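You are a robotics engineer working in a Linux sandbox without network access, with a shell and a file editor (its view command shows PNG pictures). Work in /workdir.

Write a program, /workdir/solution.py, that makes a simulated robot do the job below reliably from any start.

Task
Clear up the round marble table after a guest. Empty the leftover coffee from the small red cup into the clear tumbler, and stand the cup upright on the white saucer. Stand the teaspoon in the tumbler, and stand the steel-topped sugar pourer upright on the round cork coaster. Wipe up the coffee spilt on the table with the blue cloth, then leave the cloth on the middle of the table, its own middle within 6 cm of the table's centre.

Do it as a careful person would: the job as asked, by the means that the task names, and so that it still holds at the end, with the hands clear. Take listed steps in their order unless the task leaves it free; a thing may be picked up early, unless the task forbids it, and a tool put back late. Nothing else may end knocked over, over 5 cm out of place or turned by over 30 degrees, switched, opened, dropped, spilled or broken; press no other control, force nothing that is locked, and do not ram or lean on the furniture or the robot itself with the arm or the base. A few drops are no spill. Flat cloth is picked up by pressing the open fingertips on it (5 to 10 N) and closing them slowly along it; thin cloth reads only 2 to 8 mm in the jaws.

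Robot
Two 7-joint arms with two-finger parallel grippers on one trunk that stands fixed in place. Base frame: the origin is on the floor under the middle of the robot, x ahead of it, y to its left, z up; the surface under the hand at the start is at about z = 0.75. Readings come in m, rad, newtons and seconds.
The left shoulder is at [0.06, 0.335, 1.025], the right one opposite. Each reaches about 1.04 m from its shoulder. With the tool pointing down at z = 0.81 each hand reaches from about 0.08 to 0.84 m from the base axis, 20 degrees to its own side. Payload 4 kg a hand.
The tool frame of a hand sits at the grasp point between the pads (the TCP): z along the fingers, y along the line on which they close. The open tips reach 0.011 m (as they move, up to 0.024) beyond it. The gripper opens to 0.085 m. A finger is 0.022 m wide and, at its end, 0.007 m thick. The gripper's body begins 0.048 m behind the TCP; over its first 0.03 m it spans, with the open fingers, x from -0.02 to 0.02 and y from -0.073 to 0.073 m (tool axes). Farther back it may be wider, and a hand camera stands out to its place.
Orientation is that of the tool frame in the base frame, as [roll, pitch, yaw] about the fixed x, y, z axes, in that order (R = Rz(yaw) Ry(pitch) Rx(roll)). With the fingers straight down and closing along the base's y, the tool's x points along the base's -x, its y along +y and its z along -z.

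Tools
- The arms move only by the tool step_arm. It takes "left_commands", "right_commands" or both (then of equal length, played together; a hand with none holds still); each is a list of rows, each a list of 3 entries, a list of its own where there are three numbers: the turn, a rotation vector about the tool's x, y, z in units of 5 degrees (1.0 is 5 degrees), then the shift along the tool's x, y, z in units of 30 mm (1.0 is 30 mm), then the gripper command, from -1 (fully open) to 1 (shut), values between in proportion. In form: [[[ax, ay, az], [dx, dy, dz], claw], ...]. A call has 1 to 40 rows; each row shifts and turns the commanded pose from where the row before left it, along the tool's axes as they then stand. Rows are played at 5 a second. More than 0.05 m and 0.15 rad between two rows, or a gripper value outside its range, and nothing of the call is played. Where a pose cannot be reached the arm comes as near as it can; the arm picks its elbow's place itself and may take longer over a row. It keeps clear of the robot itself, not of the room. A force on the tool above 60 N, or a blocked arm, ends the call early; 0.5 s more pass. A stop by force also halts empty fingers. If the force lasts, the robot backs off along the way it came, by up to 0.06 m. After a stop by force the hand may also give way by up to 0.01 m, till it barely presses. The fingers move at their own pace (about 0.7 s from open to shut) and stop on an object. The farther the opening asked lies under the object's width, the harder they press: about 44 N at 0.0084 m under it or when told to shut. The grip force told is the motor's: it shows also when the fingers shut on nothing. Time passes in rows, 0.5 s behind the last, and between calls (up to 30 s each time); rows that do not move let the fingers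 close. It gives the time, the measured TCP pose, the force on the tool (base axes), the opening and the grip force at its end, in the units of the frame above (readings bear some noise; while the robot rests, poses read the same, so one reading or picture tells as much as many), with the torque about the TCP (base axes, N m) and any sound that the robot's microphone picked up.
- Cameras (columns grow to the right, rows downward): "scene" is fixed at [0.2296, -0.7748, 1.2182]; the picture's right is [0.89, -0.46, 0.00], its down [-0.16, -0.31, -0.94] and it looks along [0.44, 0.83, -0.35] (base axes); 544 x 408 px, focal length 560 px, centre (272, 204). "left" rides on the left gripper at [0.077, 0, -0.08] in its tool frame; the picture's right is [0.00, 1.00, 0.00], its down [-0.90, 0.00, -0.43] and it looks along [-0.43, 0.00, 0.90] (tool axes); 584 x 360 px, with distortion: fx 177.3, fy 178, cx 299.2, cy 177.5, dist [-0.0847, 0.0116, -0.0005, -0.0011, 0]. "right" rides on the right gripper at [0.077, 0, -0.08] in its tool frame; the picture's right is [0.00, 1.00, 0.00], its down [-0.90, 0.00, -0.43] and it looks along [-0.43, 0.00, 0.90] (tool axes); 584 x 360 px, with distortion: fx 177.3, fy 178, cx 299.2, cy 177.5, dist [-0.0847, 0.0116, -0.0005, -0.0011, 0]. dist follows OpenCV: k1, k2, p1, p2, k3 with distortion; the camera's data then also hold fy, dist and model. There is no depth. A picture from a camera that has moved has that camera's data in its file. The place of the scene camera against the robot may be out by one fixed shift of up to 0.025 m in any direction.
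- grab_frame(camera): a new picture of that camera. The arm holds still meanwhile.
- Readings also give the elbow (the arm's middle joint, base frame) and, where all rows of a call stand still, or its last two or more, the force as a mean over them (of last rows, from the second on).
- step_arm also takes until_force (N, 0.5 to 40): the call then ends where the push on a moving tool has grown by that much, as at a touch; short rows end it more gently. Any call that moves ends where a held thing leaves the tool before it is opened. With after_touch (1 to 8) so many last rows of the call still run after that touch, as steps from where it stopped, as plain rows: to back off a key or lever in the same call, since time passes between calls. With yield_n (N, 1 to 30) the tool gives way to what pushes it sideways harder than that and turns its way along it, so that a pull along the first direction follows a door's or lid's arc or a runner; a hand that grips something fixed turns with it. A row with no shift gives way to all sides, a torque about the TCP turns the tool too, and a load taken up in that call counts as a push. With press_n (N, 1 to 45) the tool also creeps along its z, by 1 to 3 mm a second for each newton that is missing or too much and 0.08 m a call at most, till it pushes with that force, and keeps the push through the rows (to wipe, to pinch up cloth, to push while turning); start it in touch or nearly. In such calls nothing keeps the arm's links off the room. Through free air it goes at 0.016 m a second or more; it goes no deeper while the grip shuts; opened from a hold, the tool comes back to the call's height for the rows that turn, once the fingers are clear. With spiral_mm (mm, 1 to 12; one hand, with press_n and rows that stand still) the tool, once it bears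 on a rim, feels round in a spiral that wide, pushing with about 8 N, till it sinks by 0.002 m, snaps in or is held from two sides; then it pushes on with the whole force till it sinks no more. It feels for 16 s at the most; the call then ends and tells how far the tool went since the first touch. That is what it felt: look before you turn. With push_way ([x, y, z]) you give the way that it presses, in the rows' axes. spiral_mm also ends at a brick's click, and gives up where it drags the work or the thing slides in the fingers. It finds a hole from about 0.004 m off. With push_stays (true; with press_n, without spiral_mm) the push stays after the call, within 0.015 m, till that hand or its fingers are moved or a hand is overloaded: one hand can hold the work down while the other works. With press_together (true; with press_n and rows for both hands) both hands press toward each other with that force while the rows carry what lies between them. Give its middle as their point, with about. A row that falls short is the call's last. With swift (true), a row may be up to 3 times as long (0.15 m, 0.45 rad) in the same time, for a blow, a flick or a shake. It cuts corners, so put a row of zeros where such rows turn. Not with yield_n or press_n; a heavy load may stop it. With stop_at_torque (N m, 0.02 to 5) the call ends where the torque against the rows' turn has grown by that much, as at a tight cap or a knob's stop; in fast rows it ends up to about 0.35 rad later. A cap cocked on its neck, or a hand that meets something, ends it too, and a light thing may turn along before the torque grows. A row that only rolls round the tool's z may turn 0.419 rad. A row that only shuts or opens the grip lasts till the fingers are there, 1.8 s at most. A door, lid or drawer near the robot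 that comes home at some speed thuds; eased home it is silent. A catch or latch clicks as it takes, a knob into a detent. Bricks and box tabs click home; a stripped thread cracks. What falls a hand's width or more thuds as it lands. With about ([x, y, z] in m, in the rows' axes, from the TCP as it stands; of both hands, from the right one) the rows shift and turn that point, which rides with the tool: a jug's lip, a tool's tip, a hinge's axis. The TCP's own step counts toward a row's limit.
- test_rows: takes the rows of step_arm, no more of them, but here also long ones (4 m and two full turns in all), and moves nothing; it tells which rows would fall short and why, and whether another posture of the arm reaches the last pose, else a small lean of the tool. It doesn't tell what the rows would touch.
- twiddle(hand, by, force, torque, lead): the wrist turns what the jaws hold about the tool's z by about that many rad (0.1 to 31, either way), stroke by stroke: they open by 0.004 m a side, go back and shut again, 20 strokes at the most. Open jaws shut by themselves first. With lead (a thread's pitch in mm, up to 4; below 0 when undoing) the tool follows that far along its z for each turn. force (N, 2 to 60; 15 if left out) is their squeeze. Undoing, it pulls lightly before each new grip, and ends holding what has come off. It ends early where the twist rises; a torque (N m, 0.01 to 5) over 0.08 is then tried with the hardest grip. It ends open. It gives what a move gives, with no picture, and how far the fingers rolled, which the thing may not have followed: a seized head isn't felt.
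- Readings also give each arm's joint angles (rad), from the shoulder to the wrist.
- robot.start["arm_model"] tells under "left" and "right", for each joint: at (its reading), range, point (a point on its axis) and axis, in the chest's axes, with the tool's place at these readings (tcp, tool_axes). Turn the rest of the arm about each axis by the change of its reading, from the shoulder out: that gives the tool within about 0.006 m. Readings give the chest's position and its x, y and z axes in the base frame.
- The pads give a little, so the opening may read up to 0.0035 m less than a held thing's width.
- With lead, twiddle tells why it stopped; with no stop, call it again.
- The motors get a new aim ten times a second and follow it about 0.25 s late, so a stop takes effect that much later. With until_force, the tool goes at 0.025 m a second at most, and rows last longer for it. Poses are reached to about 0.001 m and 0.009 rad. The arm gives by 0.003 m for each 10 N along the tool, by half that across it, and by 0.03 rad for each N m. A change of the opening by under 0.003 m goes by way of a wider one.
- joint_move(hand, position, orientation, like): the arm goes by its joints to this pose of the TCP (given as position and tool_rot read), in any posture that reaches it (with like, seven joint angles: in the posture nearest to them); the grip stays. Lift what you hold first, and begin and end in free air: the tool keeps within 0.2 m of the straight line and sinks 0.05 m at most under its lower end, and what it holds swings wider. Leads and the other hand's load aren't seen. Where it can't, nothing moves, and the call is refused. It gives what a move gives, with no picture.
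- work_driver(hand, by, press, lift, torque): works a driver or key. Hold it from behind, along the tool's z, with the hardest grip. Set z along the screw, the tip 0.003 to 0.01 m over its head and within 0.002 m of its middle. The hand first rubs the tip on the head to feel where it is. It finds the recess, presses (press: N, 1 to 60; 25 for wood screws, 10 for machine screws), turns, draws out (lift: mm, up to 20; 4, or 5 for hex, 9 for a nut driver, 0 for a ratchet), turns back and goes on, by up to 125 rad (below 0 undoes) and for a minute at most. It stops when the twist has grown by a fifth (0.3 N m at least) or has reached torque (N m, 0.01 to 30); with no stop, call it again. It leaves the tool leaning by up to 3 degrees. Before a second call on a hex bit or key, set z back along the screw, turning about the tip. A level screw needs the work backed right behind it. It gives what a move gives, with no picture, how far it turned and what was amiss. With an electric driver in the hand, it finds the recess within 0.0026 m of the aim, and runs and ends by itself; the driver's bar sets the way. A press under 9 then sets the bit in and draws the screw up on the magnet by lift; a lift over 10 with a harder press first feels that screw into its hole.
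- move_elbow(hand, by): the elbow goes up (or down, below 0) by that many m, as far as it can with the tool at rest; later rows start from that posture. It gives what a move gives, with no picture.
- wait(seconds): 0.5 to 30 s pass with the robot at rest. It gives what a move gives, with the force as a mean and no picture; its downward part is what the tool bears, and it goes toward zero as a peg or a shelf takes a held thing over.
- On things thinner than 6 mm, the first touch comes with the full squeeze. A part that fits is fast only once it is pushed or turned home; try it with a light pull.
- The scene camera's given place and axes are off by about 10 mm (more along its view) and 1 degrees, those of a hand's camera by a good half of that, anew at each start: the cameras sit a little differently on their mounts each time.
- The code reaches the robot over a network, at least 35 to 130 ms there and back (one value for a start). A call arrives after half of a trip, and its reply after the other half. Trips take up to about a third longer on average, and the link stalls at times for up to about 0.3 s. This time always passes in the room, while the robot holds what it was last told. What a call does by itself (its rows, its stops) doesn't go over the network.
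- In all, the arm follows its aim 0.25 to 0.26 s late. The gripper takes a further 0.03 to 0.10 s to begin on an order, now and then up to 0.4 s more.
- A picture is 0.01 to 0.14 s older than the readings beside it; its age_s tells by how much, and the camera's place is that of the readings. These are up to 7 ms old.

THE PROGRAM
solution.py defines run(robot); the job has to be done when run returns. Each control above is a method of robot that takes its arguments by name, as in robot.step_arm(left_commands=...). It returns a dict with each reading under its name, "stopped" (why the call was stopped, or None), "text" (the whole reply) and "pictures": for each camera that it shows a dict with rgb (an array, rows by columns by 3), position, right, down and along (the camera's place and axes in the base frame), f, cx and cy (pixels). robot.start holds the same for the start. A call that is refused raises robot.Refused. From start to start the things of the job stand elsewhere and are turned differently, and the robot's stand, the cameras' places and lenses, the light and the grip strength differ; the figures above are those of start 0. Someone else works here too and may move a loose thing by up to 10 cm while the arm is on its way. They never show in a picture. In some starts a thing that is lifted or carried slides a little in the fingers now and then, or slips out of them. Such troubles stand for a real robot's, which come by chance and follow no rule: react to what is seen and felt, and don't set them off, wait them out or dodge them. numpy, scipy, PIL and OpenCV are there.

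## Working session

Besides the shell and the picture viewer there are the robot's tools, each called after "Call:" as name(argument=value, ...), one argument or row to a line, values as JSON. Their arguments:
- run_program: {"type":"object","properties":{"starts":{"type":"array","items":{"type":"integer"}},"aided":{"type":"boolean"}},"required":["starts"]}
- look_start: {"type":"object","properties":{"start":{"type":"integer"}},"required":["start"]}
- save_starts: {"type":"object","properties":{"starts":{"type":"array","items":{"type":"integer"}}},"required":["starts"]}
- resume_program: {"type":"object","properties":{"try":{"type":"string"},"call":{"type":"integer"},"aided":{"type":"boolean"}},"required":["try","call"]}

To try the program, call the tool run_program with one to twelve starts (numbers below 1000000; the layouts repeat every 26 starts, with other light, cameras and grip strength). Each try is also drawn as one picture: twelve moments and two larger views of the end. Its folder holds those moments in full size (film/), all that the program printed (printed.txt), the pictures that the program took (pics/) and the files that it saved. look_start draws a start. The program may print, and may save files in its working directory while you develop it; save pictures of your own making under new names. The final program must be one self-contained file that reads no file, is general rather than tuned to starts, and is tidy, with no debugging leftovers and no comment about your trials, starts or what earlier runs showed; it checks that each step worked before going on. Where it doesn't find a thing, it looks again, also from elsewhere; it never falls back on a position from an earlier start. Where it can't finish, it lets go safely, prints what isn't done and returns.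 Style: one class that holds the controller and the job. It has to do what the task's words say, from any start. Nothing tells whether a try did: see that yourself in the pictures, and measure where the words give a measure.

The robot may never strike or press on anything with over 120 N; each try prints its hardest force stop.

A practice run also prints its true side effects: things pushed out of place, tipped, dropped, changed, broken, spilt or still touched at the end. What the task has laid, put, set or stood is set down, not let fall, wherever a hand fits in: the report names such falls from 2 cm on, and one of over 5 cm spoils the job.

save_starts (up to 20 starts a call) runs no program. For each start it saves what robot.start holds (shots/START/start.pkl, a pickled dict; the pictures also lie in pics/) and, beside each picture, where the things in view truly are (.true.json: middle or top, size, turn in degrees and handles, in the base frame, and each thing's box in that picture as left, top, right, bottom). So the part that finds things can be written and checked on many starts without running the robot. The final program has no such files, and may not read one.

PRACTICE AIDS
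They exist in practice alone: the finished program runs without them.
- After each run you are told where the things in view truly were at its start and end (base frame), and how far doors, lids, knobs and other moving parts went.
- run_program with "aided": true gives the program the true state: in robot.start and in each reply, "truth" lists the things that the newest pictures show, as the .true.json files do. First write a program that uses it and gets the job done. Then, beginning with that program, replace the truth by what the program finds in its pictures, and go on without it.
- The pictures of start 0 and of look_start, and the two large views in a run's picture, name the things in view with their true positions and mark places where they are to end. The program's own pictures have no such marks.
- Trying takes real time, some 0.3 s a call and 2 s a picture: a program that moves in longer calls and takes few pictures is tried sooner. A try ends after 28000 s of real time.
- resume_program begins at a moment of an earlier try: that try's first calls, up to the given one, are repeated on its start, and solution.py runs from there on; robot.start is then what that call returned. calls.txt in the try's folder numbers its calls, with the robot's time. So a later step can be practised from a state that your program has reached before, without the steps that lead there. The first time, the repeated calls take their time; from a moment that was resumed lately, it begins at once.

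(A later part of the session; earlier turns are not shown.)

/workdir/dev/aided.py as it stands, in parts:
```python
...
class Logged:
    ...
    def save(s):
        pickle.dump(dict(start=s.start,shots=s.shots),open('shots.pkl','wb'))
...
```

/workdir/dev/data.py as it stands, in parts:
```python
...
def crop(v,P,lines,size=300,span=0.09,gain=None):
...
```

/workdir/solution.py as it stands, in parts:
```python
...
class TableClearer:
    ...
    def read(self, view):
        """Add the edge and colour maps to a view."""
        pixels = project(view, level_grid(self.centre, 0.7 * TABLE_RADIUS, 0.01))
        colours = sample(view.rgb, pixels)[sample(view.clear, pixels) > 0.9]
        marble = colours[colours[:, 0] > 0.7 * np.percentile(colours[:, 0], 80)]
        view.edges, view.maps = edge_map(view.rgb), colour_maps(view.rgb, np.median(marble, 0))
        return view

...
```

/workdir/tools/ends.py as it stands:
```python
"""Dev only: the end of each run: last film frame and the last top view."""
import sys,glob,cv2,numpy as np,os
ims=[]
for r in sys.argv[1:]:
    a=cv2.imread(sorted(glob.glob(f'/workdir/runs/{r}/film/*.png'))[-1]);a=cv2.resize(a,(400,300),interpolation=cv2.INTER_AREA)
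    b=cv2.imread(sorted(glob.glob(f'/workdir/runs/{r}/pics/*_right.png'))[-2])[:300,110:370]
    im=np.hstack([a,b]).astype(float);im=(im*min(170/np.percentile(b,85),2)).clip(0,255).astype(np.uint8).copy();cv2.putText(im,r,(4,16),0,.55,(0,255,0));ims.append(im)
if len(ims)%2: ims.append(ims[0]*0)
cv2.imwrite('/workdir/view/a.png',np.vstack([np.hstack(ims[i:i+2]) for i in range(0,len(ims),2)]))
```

Call:
run_program(
  starts=[110,111,112,113,114,115,116,117,118,119,120,121],
)

```text
start 110: the program ran to its end; ended at 257 s after 106 calls; force stops 0; side effects: none; picture: runs/054_start110/film.png
truly, at the start (base frame, m): espresso cup middle [0.568, -0.261, 0.778], turned 134.0 degrees; tumbler middle [0.521, 0.008, 0.796], turned 135.0 degrees; saucer middle [0.729, -0.187, 0.76], turned -178.0 degrees; teaspoon middle [0.315, -0.129, 0.757], turned -50.0 degrees; sugar pourer middle [0.73, 0.375, 0.817], turned 9.0 degrees; coaster middle [0.703, 0.139, 0.753], turned 45.0 degrees; microfibre cloth middle [0.426, 0.197, 0.757]; round marble table top [0.603, 0.05, 0.75], turned -90.0 degrees
truly, at the end (base frame, m): espresso cup middle [0.73, -0.175, 0.784], turned 114.0 degrees; tumbler middle [0.521, 0.008, 0.796], turned 135.0 degrees; saucer middle [0.729, -0.187, 0.76], turned -178.0 degrees; teaspoon middle [0.517, 0.02, 0.817], turned -61.0 degrees; sugar pourer middle [0.705, 0.142, 0.823], turned -11.0 degrees; coaster middle [0.703, 0.139, 0.753], turned 45.0 degrees; microfibre cloth middle [0.622, 0.063, 0.774]; round marble table top [0.603, 0.05, 0.75], turned -90.0 degrees
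The table is cleared.

start 111: the program ran to its end; ended at 394 s after 166 calls; force stops 0; side effects: none; picture: runs/054_start111/film.png
truly, at the start (base frame, m): espresso cup middle [0.626, -0.133, 0.778], turned -77.0 degrees; tumbler middle [0.59, 0.043, 0.796], turned 18.0 degrees; saucer middle [0.819, -0.134, 0.76], turned 68.0 degrees; teaspoon middle [0.443, -0.135, 0.757], turned 6.0 degrees; sugar pourer middle [0.721, 0.448, 0.817], turned -17.0 degrees; coaster middle [0.67, 0.285, 0.753], turned 114.0 degrees; microfibre cloth middle [0.476, 0.247, 0.757]; round marble table top [0.653, 0.1, 0.75], turned -90.0 degrees
truly, at the end (base frame, m): espresso cup middle [0.818, -0.143, 0.784], turned -118.0 degrees; tumbler middle [0.59, 0.043, 0.796], turned 18.0 degrees; saucer middle [0.819, -0.134, 0.76], turned 68.0 degrees; teaspoon middle [0.587, 0.055, 0.817], turned -79.0 degrees; sugar pourer middle [0.67, 0.285, 0.823], turned -37.0 degrees; coaster middle [0.67, 0.285, 0.753], turned 114.0 degrees; microfibre cloth middle [0.686, 0.132, 0.775]; round marble table top [0.653, 0.1, 0.75], turned -90.0 degrees
Trouble: the spoon is not between the fingers.
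Trouble: the cloth is turned otherwise than it seemed.
Trouble: the cloth is not under the fingers.
The table is cleared.

start 112: the program ran to its end; ended at 253 s after 107 calls; force stops 0; side effects: none; picture: runs/054_start112/film.png
truly, at the start (base frame, m): espresso cup middle [0.575, -0.229, 0.778], turned 4.0 degrees; tumbler middle [0.537, 0.004, 0.796], turned 20.0 degrees; saucer middle [0.867, -0.172, 0.76], turned 9.0 degrees; teaspoon middle [0.447, -0.17, 0.757], turned -19.0 degrees; sugar pourer middle [0.642, 0.318, 0.817], turned -172.0 degrees; coaster middle [0.769, 0.322, 0.753], turned -132.0 degrees; microfibre cloth middle [0.476, 0.197, 0.757]; round marble table top [0.653, 0.05, 0.75], turned -90.0 degrees
truly, at the end (base frame, m): espresso cup middle [0.879, -0.163, 0.784], turned 44.0 degrees; tumbler middle [0.537, 0.004, 0.796], turned 20.0 degrees; saucer middle [0.867, -0.172, 0.76], turned 9.0 degrees; teaspoon middle [0.536, 0.017, 0.817], turned -75.0 degrees; sugar pourer middle [0.768, 0.323, 0.823], turned -171.0 degrees; coaster middle [0.769, 0.322, 0.753], turned -132.0 degrees; microfibre cloth middle [0.66, 0.065, 0.776]; round marble table top [0.653, 0.05, 0.75], turned -90.0 degrees
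The table is cleared.

start 113: the program ran to its end; ended at 248 s after 106 calls; force stops 0; side effects: none; picture: runs/054_start113/film.png
truly, at the start (base frame, m): espresso cup middle [0.711, -0.058, 0.778], turned -83.0 degrees; tumbler middle [0.601, -0.119, 0.796], turned -112.0 degrees; saucer middle [0.869, -0.21, 0.76], turned -7.0 degrees; teaspoon middle [0.492, -0.179, 0.757], turned 81.0 degrees; sugar pourer middle [0.711, 0.213, 0.817], turned 70.0 degrees; coaster middle [0.803, 0.321, 0.753], turned -91.0 degrees; microfibre cloth middle [0.526, 0.197, 0.757]; round marble table top [0.703, 0.05, 0.75], turned -90.0 degrees
truly, at the end (base frame, m): espresso cup middle [0.884, -0.207, 0.784], turned 2.0 degrees; tumbler middle [0.601, -0.119, 0.796], turned -112.0 degrees; saucer middle [0.869, -0.21, 0.76], turned -7.0 degrees; teaspoon middle [0.61, -0.128, 0.817], turned 134.0 degrees; sugar pourer middle [0.806, 0.323, 0.823], turned 90.0 degrees; coaster middle [0.803, 0.321, 0.753], turned -91.0 degrees; microfibre cloth middle [0.707, 0.05, 0.772]; round marble table top [0.703, 0.05, 0.75], turned -90.0 degrees
The table is cleared.

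start 114: the program ran to its end; ended at 275 s after 107 calls; force stops 0; side effects: none; picture: runs/054_start114/film.png
truly, at the start (base frame, m): espresso cup middle [0.604, -0.341, 0.778], turned -104.0 degrees; tumbler middle [0.443, -0.257, 0.796], turned 123.0 degrees; saucer middle [0.759, -0.217, 0.76], turned 165.0 degrees; teaspoon middle [0.471, -0.066, 0.757], turned 68.0 degrees; sugar pourer middle [0.721, 0.255, 0.817], turned -50.0 degrees; coaster middle [0.867, 0.21, 0.753], turned -11.0 degrees; microfibre cloth middle [0.426, 0.147, 0.757]; round marble table top [0.603, 0.0, 0.75], turned -90.0 degrees
truly, at the end (base frame, m): espresso cup middle [0.755, -0.226, 0.784], turned -119.0 degrees; tumbler middle [0.443, -0.257, 0.796], turned 123.0 degrees; saucer middle [0.759, -0.217, 0.76], turned 165.0 degrees; teaspoon middle [0.444, -0.27, 0.817], turned 95.0 degrees; sugar pourer middle [0.868, 0.212, 0.823], turned -50.0 degrees; coaster middle [0.867, 0.21, 0.753], turned -11.0 degrees; microfibre cloth middle [0.611, 0.001, 0.771]; round marble table top [0.603, 0.0, 0.75], turned -90.0 degrees
The table is cleared.

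start 115: the program ran to its end; ended at 262 s after 106 calls; force stops 0; side effects: none; picture: runs/054_start115/film.png
truly, at the start (base frame, m): espresso cup middle [0.694, -0.29, 0.778], turned -175.0 degrees; tumbler middle [0.621, -0.04, 0.796], turned -158.0 degrees; saucer middle [0.85, -0.19, 0.76], turned -90.0 degrees; teaspoon middle [0.527, -0.204, 0.757], turned 12.0 degrees; sugar pourer middle [0.712, 0.409, 0.817], turned -128.0 degrees; coaster middle [0.802, 0.105, 0.753], turned 28.0 degrees; microfibre cloth middle [0.526, 0.197, 0.757]; round marble table top [0.703, 0.05, 0.75], turned -90.0 degrees
truly, at the end (base frame, m): espresso cup middle [0.845, -0.194, 0.784], turned -140.0 degrees; tumbler middle [0.621, -0.04, 0.796], turned -158.0 degrees; saucer middle [0.85, -0.19, 0.76], turned -90.0 degrees; teaspoon middle [0.618, -0.028, 0.817], turned -76.0 degrees; sugar pourer middle [0.803, 0.106, 0.823], turned -147.0 degrees; coaster middle [0.802, 0.105, 0.753], turned 28.0 degrees; microfibre cloth middle [0.7, 0.055, 0.773]; round marble table top [0.703, 0.05, 0.75], turned -90.0 degrees
The table is cleared.

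start 116: the program ran to its end; ended at 273 s after 110 calls; force stops 0; side effects: none; picture: runs/054_start116/film.png
truly, at the start (base frame, m): espresso cup middle [0.594, -0.353, 0.778], turned 120.0 degrees; tumbler middle [0.475, -0.161, 0.796], turned -44.0 degrees; saucer middle [0.753, -0.221, 0.76], turned 69.0 degrees; teaspoon middle [0.355, -0.205, 0.757], turned 78.0 degrees; sugar pourer middle [0.769, 0.265, 0.817], turned 145.0 degrees; coaster middle [0.685, 0.093, 0.753], turned 31.0 degrees; microfibre cloth middle [0.426, 0.147, 0.757]; round marble table top [0.603, 0.0, 0.75], turned -90.0 degrees
truly, at the end (base frame, m): espresso cup middle [0.753, -0.216, 0.784], turned 159.0 degrees; tumbler middle [0.475, -0.161, 0.796], turned -44.0 degrees; saucer middle [0.753, -0.221, 0.76], turned 69.0 degrees; teaspoon middle [0.479, -0.173, 0.817], turned 114.0 degrees; sugar pourer middle [0.685, 0.092, 0.823], turned 125.0 degrees; coaster middle [0.685, 0.093, 0.753], turned 31.0 degrees; microfibre cloth middle [0.601, -0.005, 0.771]; round marble table top [0.603, 0.0, 0.75], turned -90.0 degrees
The cup has slid 9 mm in the fingers.
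The table is cleared.

start 117: the program ran to its end; ended at 263 s after 108 calls; force stops 0; side effects: none; picture: runs/054_start117/film.png
truly, at the start (base frame, m): espresso cup middle [0.651, -0.225, 0.778], turned 114.0 degrees; tumbler middle [0.548, -0.101, 0.796], turned 134.0 degrees; saucer middle [0.833, -0.164, 0.76], turned 170.0 degrees; teaspoon middle [0.382, -0.081, 0.757], turned 5.0 degrees; sugar pourer middle [0.682, 0.32, 0.817], turned -133.0 degrees; coaster middle [0.863, 0.296, 0.753], turned 71.0 degrees; microfibre cloth middle [0.476, 0.197, 0.757]; round marble table top [0.653, 0.05, 0.75], turned -90.0 degrees
truly, at the end (base frame, m): espresso cup middle [0.83, -0.166, 0.784], turned -162.0 degrees; tumbler middle [0.548, -0.101, 0.796], turned 134.0 degrees; saucer middle [0.833, -0.164, 0.76], turned 170.0 degrees; teaspoon middle [0.544, -0.089, 0.817], turned -77.0 degrees; sugar pourer middle [0.865, 0.294, 0.823], turned -132.0 degrees; coaster middle [0.863, 0.296, 0.753], turned 71.0 degrees; microfibre cloth middle [0.654, 0.047, 0.771]; round marble table top [0.653, 0.05, 0.75], turned -90.0 degrees
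The table is cleared.

start 118: the program ran to its end; ended at 352 s after 143 calls; force stops 0; side effects: none; picture: runs/054_start118/film.png
truly, at the start (base frame, m): espresso cup middle [0.557, -0.224, 0.778], turned -140.0 degrees; tumbler middle [0.486, 0.061, 0.796], turned 15.0 degrees; saucer middle [0.829, -0.12, 0.76], turned -177.0 degrees; teaspoon middle [0.644, -0.032, 0.757], turned 85.0 degrees; sugar pourer middle [0.637, 0.45, 0.817], turned 153.0 degrees; coaster middle [0.812, 0.334, 0.753], turned -115.0 degrees; microfibre cloth middle [0.476, 0.247, 0.757]; round marble table top [0.653, 0.1, 0.75], turned -90.0 degrees
truly, at the end (base frame, m): espresso cup middle [0.825, -0.127, 0.784], turned -130.0 degrees; tumbler middle [0.486, 0.061, 0.796], turned 15.0 degrees; saucer middle [0.829, -0.12, 0.76], turned -177.0 degrees; teaspoon middle [0.497, 0.053, 0.817], turned 153.0 degrees; sugar pourer middle [0.81, 0.332, 0.823], turned 133.0 degrees; coaster middle [0.812, 0.334, 0.753], turned -115.0 degrees; microfibre cloth middle [0.649, 0.092, 0.772]; round marble table top [0.653, 0.1, 0.75], turned -90.0 degrees
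Trouble: there is no clear way for the arm.
The table is cleared.

start 119: the program ran to its end; ended at 275 s after 107 calls; force stops 0; side effects: none; picture: runs/054_start119/film.png
truly, at the start (base frame, m): espresso cup middle [0.594, -0.296, 0.778], turned 103.0 degrees; tumbler middle [0.58, -0.136, 0.796], turned 80.0 degrees; saucer middle [0.79, -0.199, 0.76], turned 179.0 degrees; teaspoon middle [0.387, -0.208, 0.757], turned 56.0 degrees; sugar pourer middle [0.63, 0.37, 0.817], turned -87.0 degrees; coaster middle [0.808, 0.2, 0.753], turned 95.0 degrees; microfibre cloth middle [0.426, 0.147, 0.757]; round marble table top [0.603, 0.0, 0.75], turned -90.0 degrees
truly, at the end (base frame, m): espresso cup middle [0.787, -0.2, 0.784], turned -152.0 degrees; tumbler middle [0.58, -0.136, 0.796], turned 80.0 degrees; saucer middle [0.79, -0.199, 0.76], turned 179.0 degrees; teaspoon middle [0.59, -0.144, 0.817], turned 135.0 degrees; sugar pourer middle [0.808, 0.198, 0.823], turned -107.0 degrees; coaster middle [0.808, 0.2, 0.753], turned 95.0 degrees; microfibre cloth middle [0.605, -0.005, 0.771]; round marble table top [0.603, 0.0, 0.75], turned -90.0 degrees
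The table is cleared.

start 120: the program ran to its end; ended at 299 s after 125 calls; force stops 0; side effects: none; picture: runs/054_start120/film.png
truly, at the start (base frame, m): espresso cup middle [0.698, -0.276, 0.778], turned 86.0 degrees; tumbler middle [0.7, -0.17, 0.796], turned -90.0 degrees; saucer middle [0.869, -0.24, 0.76], turned -27.0 degrees; teaspoon middle [0.586, -0.134, 0.757], turned 135.0 degrees; sugar pourer middle [0.725, 0.312, 0.817], turned -50.0 degrees; coaster middle [0.781, 0.137, 0.753], turned 91.0 degrees; microfibre cloth middle [0.526, 0.147, 0.757]; round marble table top [0.703, 0.0, 0.75], turned -90.0 degrees
truly, at the end (base frame, m): espresso cup middle [0.88, -0.232, 0.784], turned 39.0 degrees; tumbler middle [0.7, -0.17, 0.796], turned -90.0 degrees; saucer middle [0.869, -0.24, 0.76], turned -27.0 degrees; teaspoon middle [0.705, -0.183, 0.818], turned 132.0 degrees; sugar pourer middle [0.779, 0.138, 0.823], turned -69.0 degrees; coaster middle [0.781, 0.137, 0.753], turned 91.0 degrees; microfibre cloth middle [0.716, -0.004, 0.771]; round marble table top [0.703, 0.0, 0.75], turned -90.0 degrees
Trouble: the spoon is not between the fingers.
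The table is cleared.

start 121: the program ran to its end; ended at 313 s after 129 calls; force stops 0; side effects: none; picture: runs/054_start121/film.png
truly, at the start (base frame, m): espresso cup middle [0.486, -0.173, 0.778], turned 86.0 degrees; tumbler middle [0.586, -0.004, 0.796], turned 119.0 degrees; saucer middle [0.745, -0.213, 0.76], turned 103.0 degrees; teaspoon middle [0.347, -0.161, 0.757], turned 19.0 degrees; sugar pourer middle [0.409, 0.358, 0.817], turned 178.0 degrees; coaster middle [0.742, 0.32, 0.753], turned -93.0 degrees; microfibre cloth middle [0.426, 0.197, 0.757]; round marble table top [0.603, 0.05, 0.75], turned -90.0 degrees
truly, at the end (base frame, m): espresso cup middle [0.746, -0.201, 0.784], turned 111.0 degrees; tumbler middle [0.586, -0.004, 0.796], turned 119.0 degrees; saucer middle [0.745, -0.213, 0.76], turned 103.0 degrees; teaspoon middle [0.599, -0.006, 0.817], turned -176.0 degrees; sugar pourer middle [0.742, 0.322, 0.823], turned -138.0 degrees; coaster middle [0.742, 0.32, 0.753], turned -93.0 degrees; microfibre cloth middle [0.609, 0.09, 0.772]; round marble table top [0.603, 0.05, 0.75], turned -90.0 degrees
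Trouble: the spoon is not in the fingers.
The table is cleared.
```

```bash
cd /workdir && python tools/ends.py 054_start11{0,1,2,3,4,5} && cp view/a.png view/b.png && python tools/ends.py 054_start11{6,7,8,9} 054_start12{0,1} && python - <<'E'
import numpy as np
d={110:(.622,.063,.603,.05),111:(.686,.132,.653,.1),112:(.66,.065,.653,.05),113:(.707,.05,.703,.05),114:(.611,.001,.603,0),115:(.7,.055,.703,.05),116:(.601,-.005,.603,0),117:(.654,.047,.653,.05),118:(.649,.092,.653,.1),119:(.605,-.005,.603,0),120:(.716,-.004,.703,0),121:(.609,.09,.603,.05)}
print({k:round(100*np.hypot(v[0]-v[2],v[1]-v[3]),1) for k,v in d.items()})
E
```

```text
{110: np.float64(2.3), 111: np.float64(4.6), 112: np.float64(1.7), 113: np.float64(0.4), 114: np.float64(0.8), 115: np.float64(0.6), 116: np.float64(0.5), 117: np.float64(0.3), 118: np.float64(0.9), 119: np.float64(0.5), 120: np.float64(1.4), 121: np.float64(4.0)}
```

View /workdir/view/b.png

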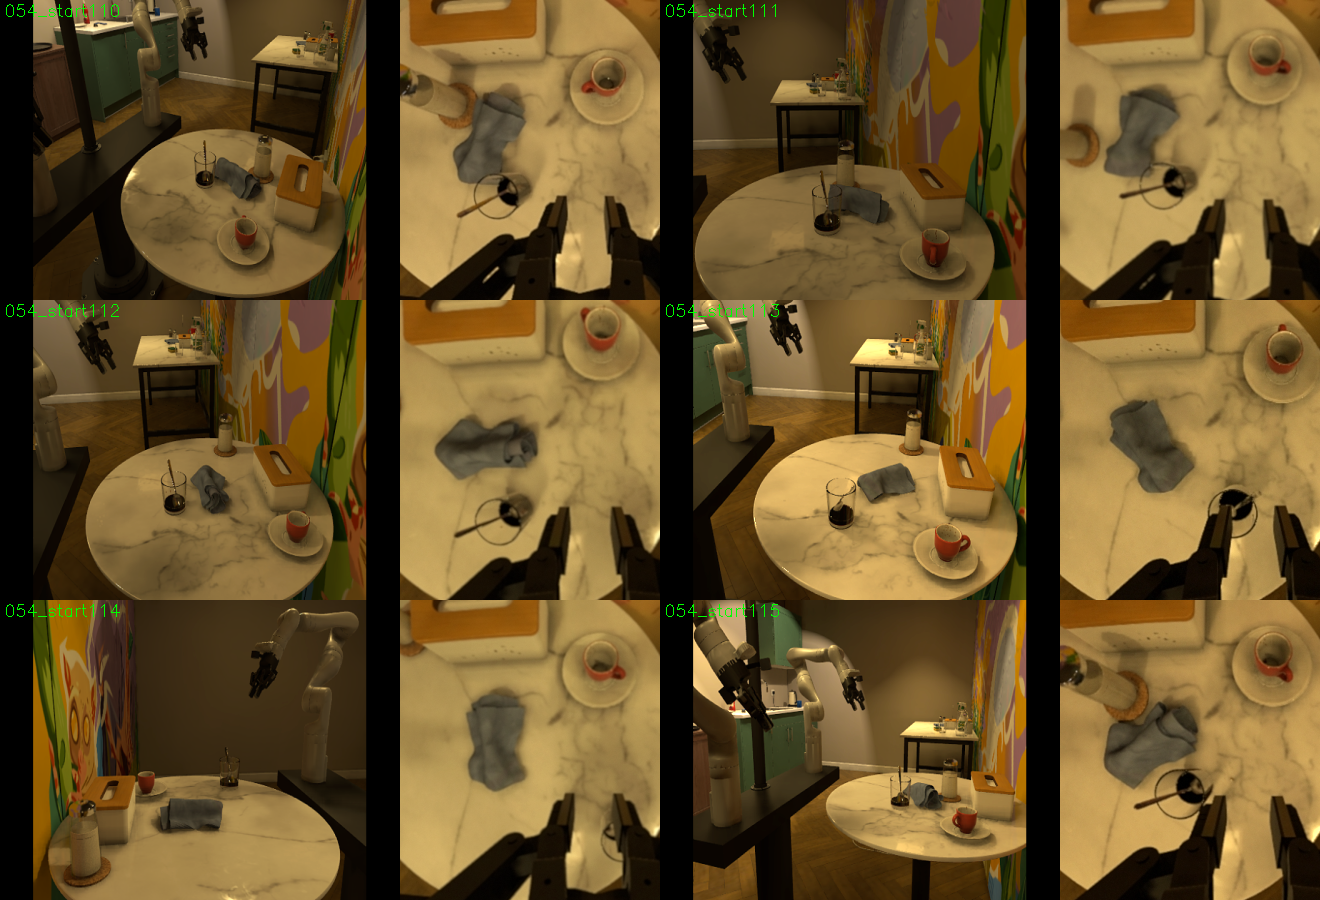

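View /workdir/view/a.png

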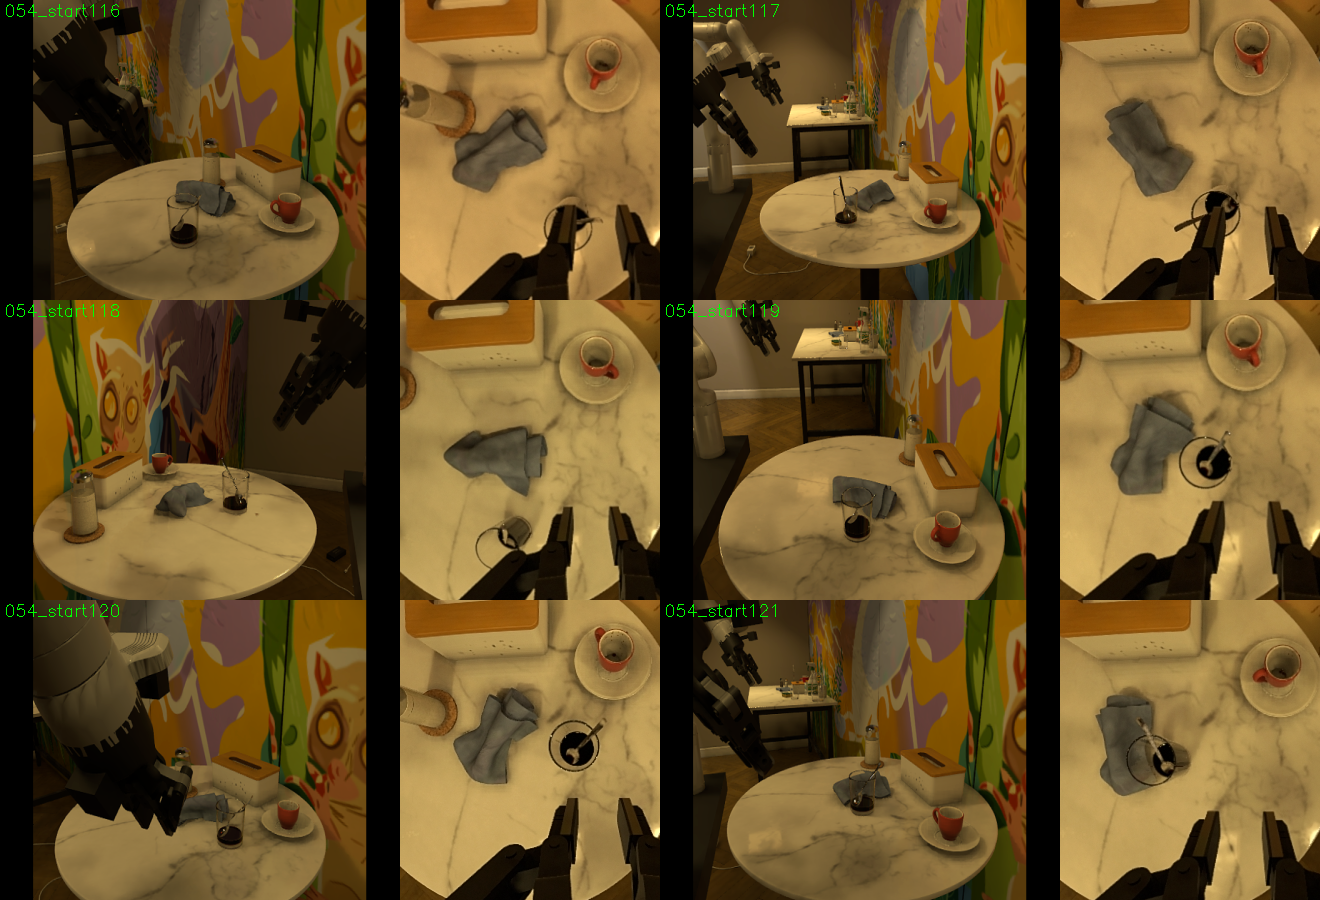

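```bash
cd /workdir && cmp solution.py keep/v5.py && echo same && wc -l solution.py && python3 -c "import ast;ast.parse(open('solution.py').read());print('parses')" && grep -nE "open\(|truth|pickle|imwrite|np\.save|np\.load|^import|^from|^class |^def " solution.py; ls runs | tail -16; ls runs/054_start118 runs/054_start118/film; cat runs/054_start118/printed.txt
```

```text
same
1498 solution.py
parses
2:from collections import defaultdict
3:from itertools import chain, islice, product, zip_longest
4:from types import SimpleNamespace as Record
6:import cv2
7:import numpy as np
8:from scipy.optimize import least_squares
9:from scipy.spatial import cKDTree
10:from scipy.spatial.transform import Rotation
85:def turn(vector):
90:def ramp(values, low, high):
95:def heading(azimuth):
100:def azimuth_of(vector):
104:def wrapped(angle):
108:def leaning(azimuth, tilt):
113:def pose(position, axes, about=(0, 0, 0)):
121:def placed(frame, points):
126:def shifted(frame, by):
130:def backed(frame, distance):
135:def raised(frame, height):
140:def vantage(frame, point):
147:def gap(first, second):
153:def apart(first, second):
158:def advanced(frame, shift, spin):
166:def fingertip_reach(opening):
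170:def hand_spheres(opening):
184:def camera_shade(opening):
194:def box_distances(points, boxes):
205:def arm_chain(model, chest):
216:def joint_margins(arm, joints):
221:def forward(arm, joints):
236:def inverse(arm, joints, goals, rounds):
249:def stage_of(options, opening, load=None, takes=None, ignore=()):
254:def rubbed(points, track, axes):
261:def in_turns(routes):
269:def mounted(picture, mount):
275:def project(view, points):
289:def pixel_rays(picture, pixels):
298:def nearness(view, points):
303:def sample(image, pixels):
308:def blurred(image, sigma):
312:def level_grid(middle, reach, step):
318:def outline(name, frame):
326:def silhouette(view, points):
332:def coverage(views, points):
338:def patch_sizes(views, material, grid):
350:def rim_pixels(view, centre, reach):
367:def edge_map(rgb):
375:def colour_maps(rgb, white):
396:def arc(radius, height, count, span=360):
401:def line(first, last, count):
405:def both_sides(points):
409:def pattern(lines, patches, least, facing=False, turning=False, origin=(0, 0, 0)):
491:def likeness(views, look, spots, yaws):
513:def best_fit(views, look, spots):
538:class TableClearer:
1497:def run(robot):
052_start100
053_start10
053_start19
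053_start21
054_start110
054_start111
054_start112
054_start113
054_start114
054_start115
054_start116
054_start117
054_start118
054_start119
054_start120
054_start121
runs/054_start118:
calls.txt
film
film.png
pics
printed.txt
solution.py

runs/054_start118/film:
00_0s.png
01_20s.png
02_66s.png
03_78s.png
04_96s.png
05_116s.png
06_157s.png
07_192s.png
08_233s.png
09_265s.png
10_317s.png
11_352s.png
Trouble: there is no clear way for the arm.
The table is cleared.
```

View /workdir/runs/054_start118/film.png

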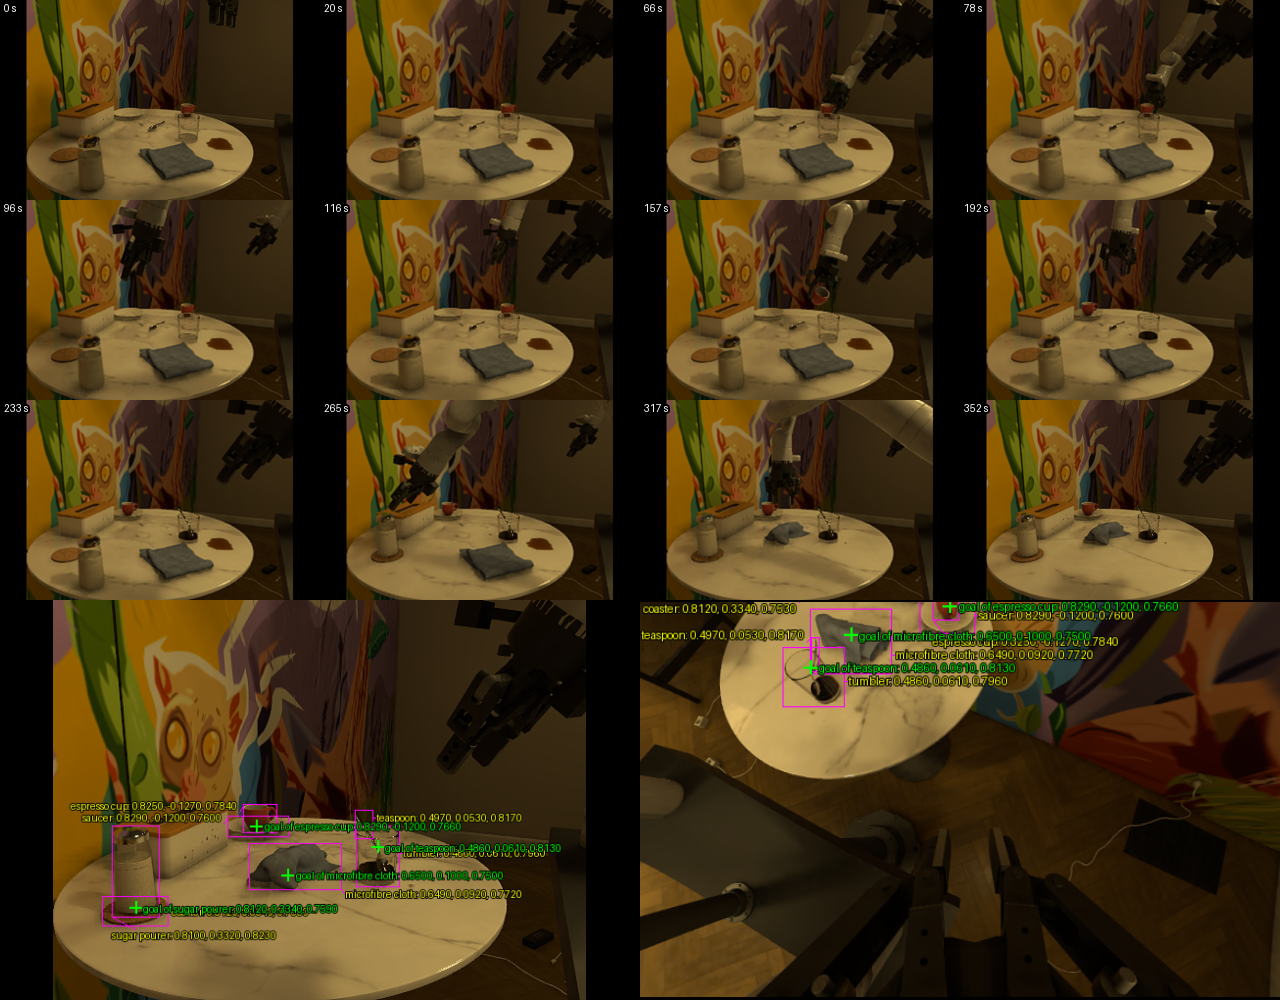

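```bash
cd /workdir && ls runs/054_start118/pics | grep png | tail -20; python3 -c "
from PIL import Image
for f in ['film.png','film/11_352s.png']:
    print(f, Image.open('runs/054_start118/'+f).size)"; tail -30 runs/054_start118/calls.txt | cut -c1-160
```

```text
083_right.png
085_right.png
091_right.png
097_right.png
100_right.png
108_right.png
114_right.png
121_left.png
123_left.png
125_left.png
129_left.png
134_left.png
138_left.png
141_left.png
158_left.png
160_left.png
162_left.png
166_right.png
169_right.png
171_right.png
film.png (1280, 1000)
film/11_352s.png (640, 400)
114 269.0 s step_arm
115 271.4 s step_arm
116 271.4 s grab_frame
117 272.7 s step_arm
118 277.8 s step_arm
119 280.6 s step_arm
120 288.4 s step_arm
121 290.9 s step_arm
122 299.4 s step_arm
123 301.0 s step_arm
124 304.0 s step_arm
125 310.0 s step_arm
126 312.3 s step_arm
127 314.5 s step_arm
128 316.9 s step_arm
129 320.1 s step_arm
130 320.1 s grab_frame
131 324.0 s step_arm
132 324.0 s grab_frame
133 326.9 s step_arm
134 327.0 s grab_frame
135 330.9 s joint_move
136 334.0 s step_arm
137 334.1 s grab_frame
138 340.6 s joint_move
139 341.3 s step_arm
140 341.4 s grab_frame
141 343.9 s step_arm
142 344.0 s grab_frame
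143 352.1 s joint_move
```

```bash
cd /workdir && python3 -c "
from PIL import Image
import numpy as np
r='runs/054_start118/'
ims=[Image.open(r+'film/'+f).convert('RGB').crop((300,215,570,370)).resize((810,465),Image.LANCZOS) for f in ['00_0s.png','11_352s.png']]
ims+= [Image.open(r+'pics/'+f).convert('RGB').resize((810,499),Image.LANCZOS) for f in ['162_left.png','171_right.png']]
o=Image.new('RGB',(1620,964))
for i,im in enumerate(ims): o.paste(Image.fromarray(np.clip(np.array(im)*1.5,0,255).astype('uint8')),((i%2)*810,(i//2)*465))
o.save('/tmp/z118.png')"
```

```text
(no output)
```

View /tmp/z118.png

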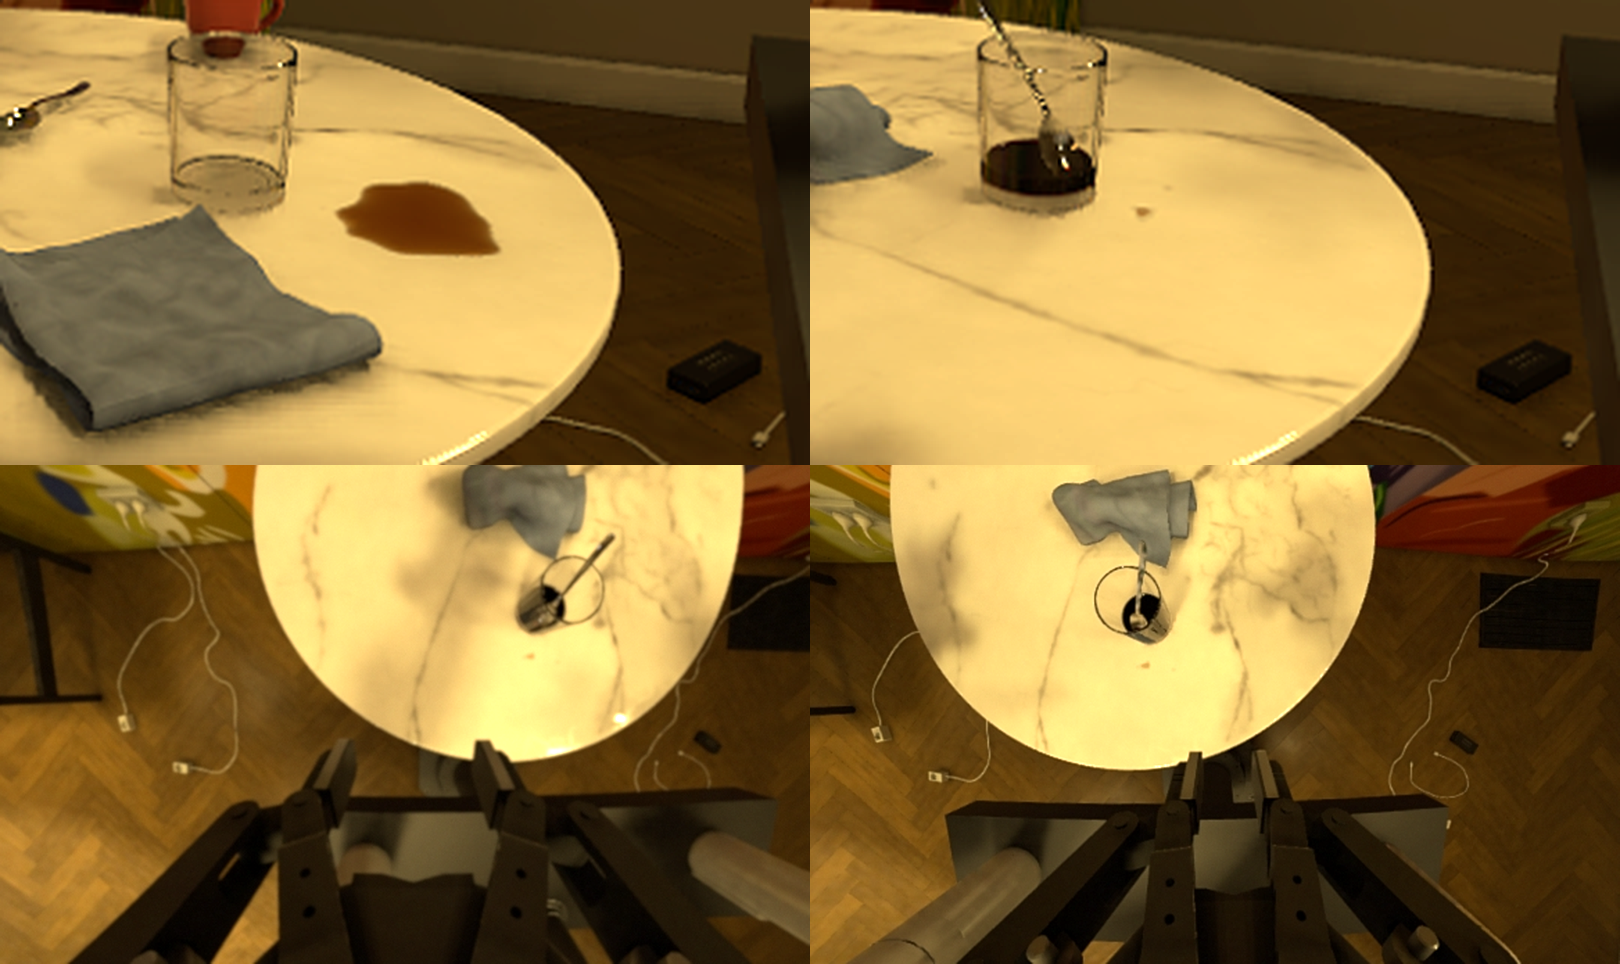

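```bash
cd /workdir && ls -d runs/*start100*; for d in runs/*start100*; do echo $d; cmp $d/solution.py solution.py && echo "same program"; cat $d/printed.txt; done; for d in runs/054_*; do cmp -s $d/solution.py solution.py && echo "$d same: $(tr '\n' '|' < $d/printed.txt)"; done
```

```text
runs/048_start100
runs/052_start100
runs/048_start100
runs/048_start100/solution.py solution.py differ: byte 1855, line 43
Trouble: the pourer is not in the fingers.
Trouble: the pourer is not to be seen.
Trouble: the pourer is not to be seen.
Trouble: the pourer is not to be seen.
Trouble: the pourer is not to be seen.
Trouble: the pourer is not to be seen.
Trouble: the pourer is not to be seen.
Not done: stand the sugar pourer on the coaster; wipe up the spill and leave the cloth in the middle.
runs/052_start100
same program
Trouble: the spoon is not in the fingers.
Trouble: the spoon is not between the fingers.
The table is cleared.
runs/054_start110 same: The table is cleared.|
runs/054_start111 same: Trouble: the spoon is not between the fingers.|Trouble: the cloth is turned otherwise than it seemed.|Trouble: the cloth is not under the fingers.|The table is cleared.|
runs/054_start112 same: The table is cleared.|
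runs/054_start113 same: The table is cleared.|
runs/054_start114 same: The table is cleared.|
runs/054_start115 same: The table is cleared.|
runs/054_start116 same: The cup has slid 9 mm in the fingers.|The table is cleared.|
runs/054_start117 same: The table is cleared.|
runs/054_start118 same: Trouble: there is no clear way for the arm.|The table is cleared.|
runs/054_start119 same: The table is cleared.|
runs/054_start120 same: Trouble: the spoon is not between the fingers.|The table is cleared.|
runs/054_start121 same: Trouble: the spoon is not in the fingers.|The table is cleared.|
```

View /workdir/runs/052_start100/film.png

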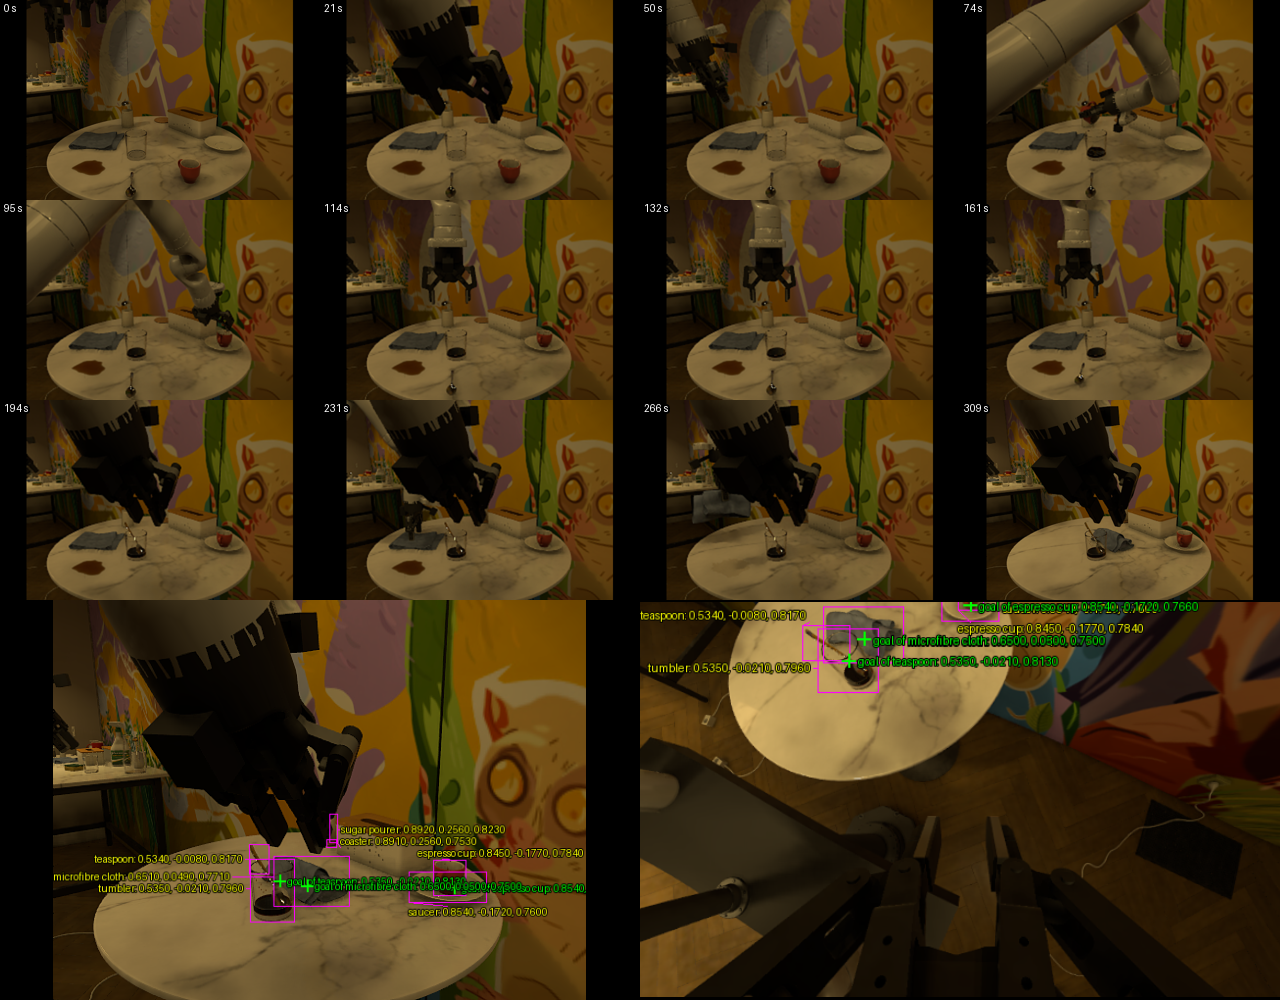

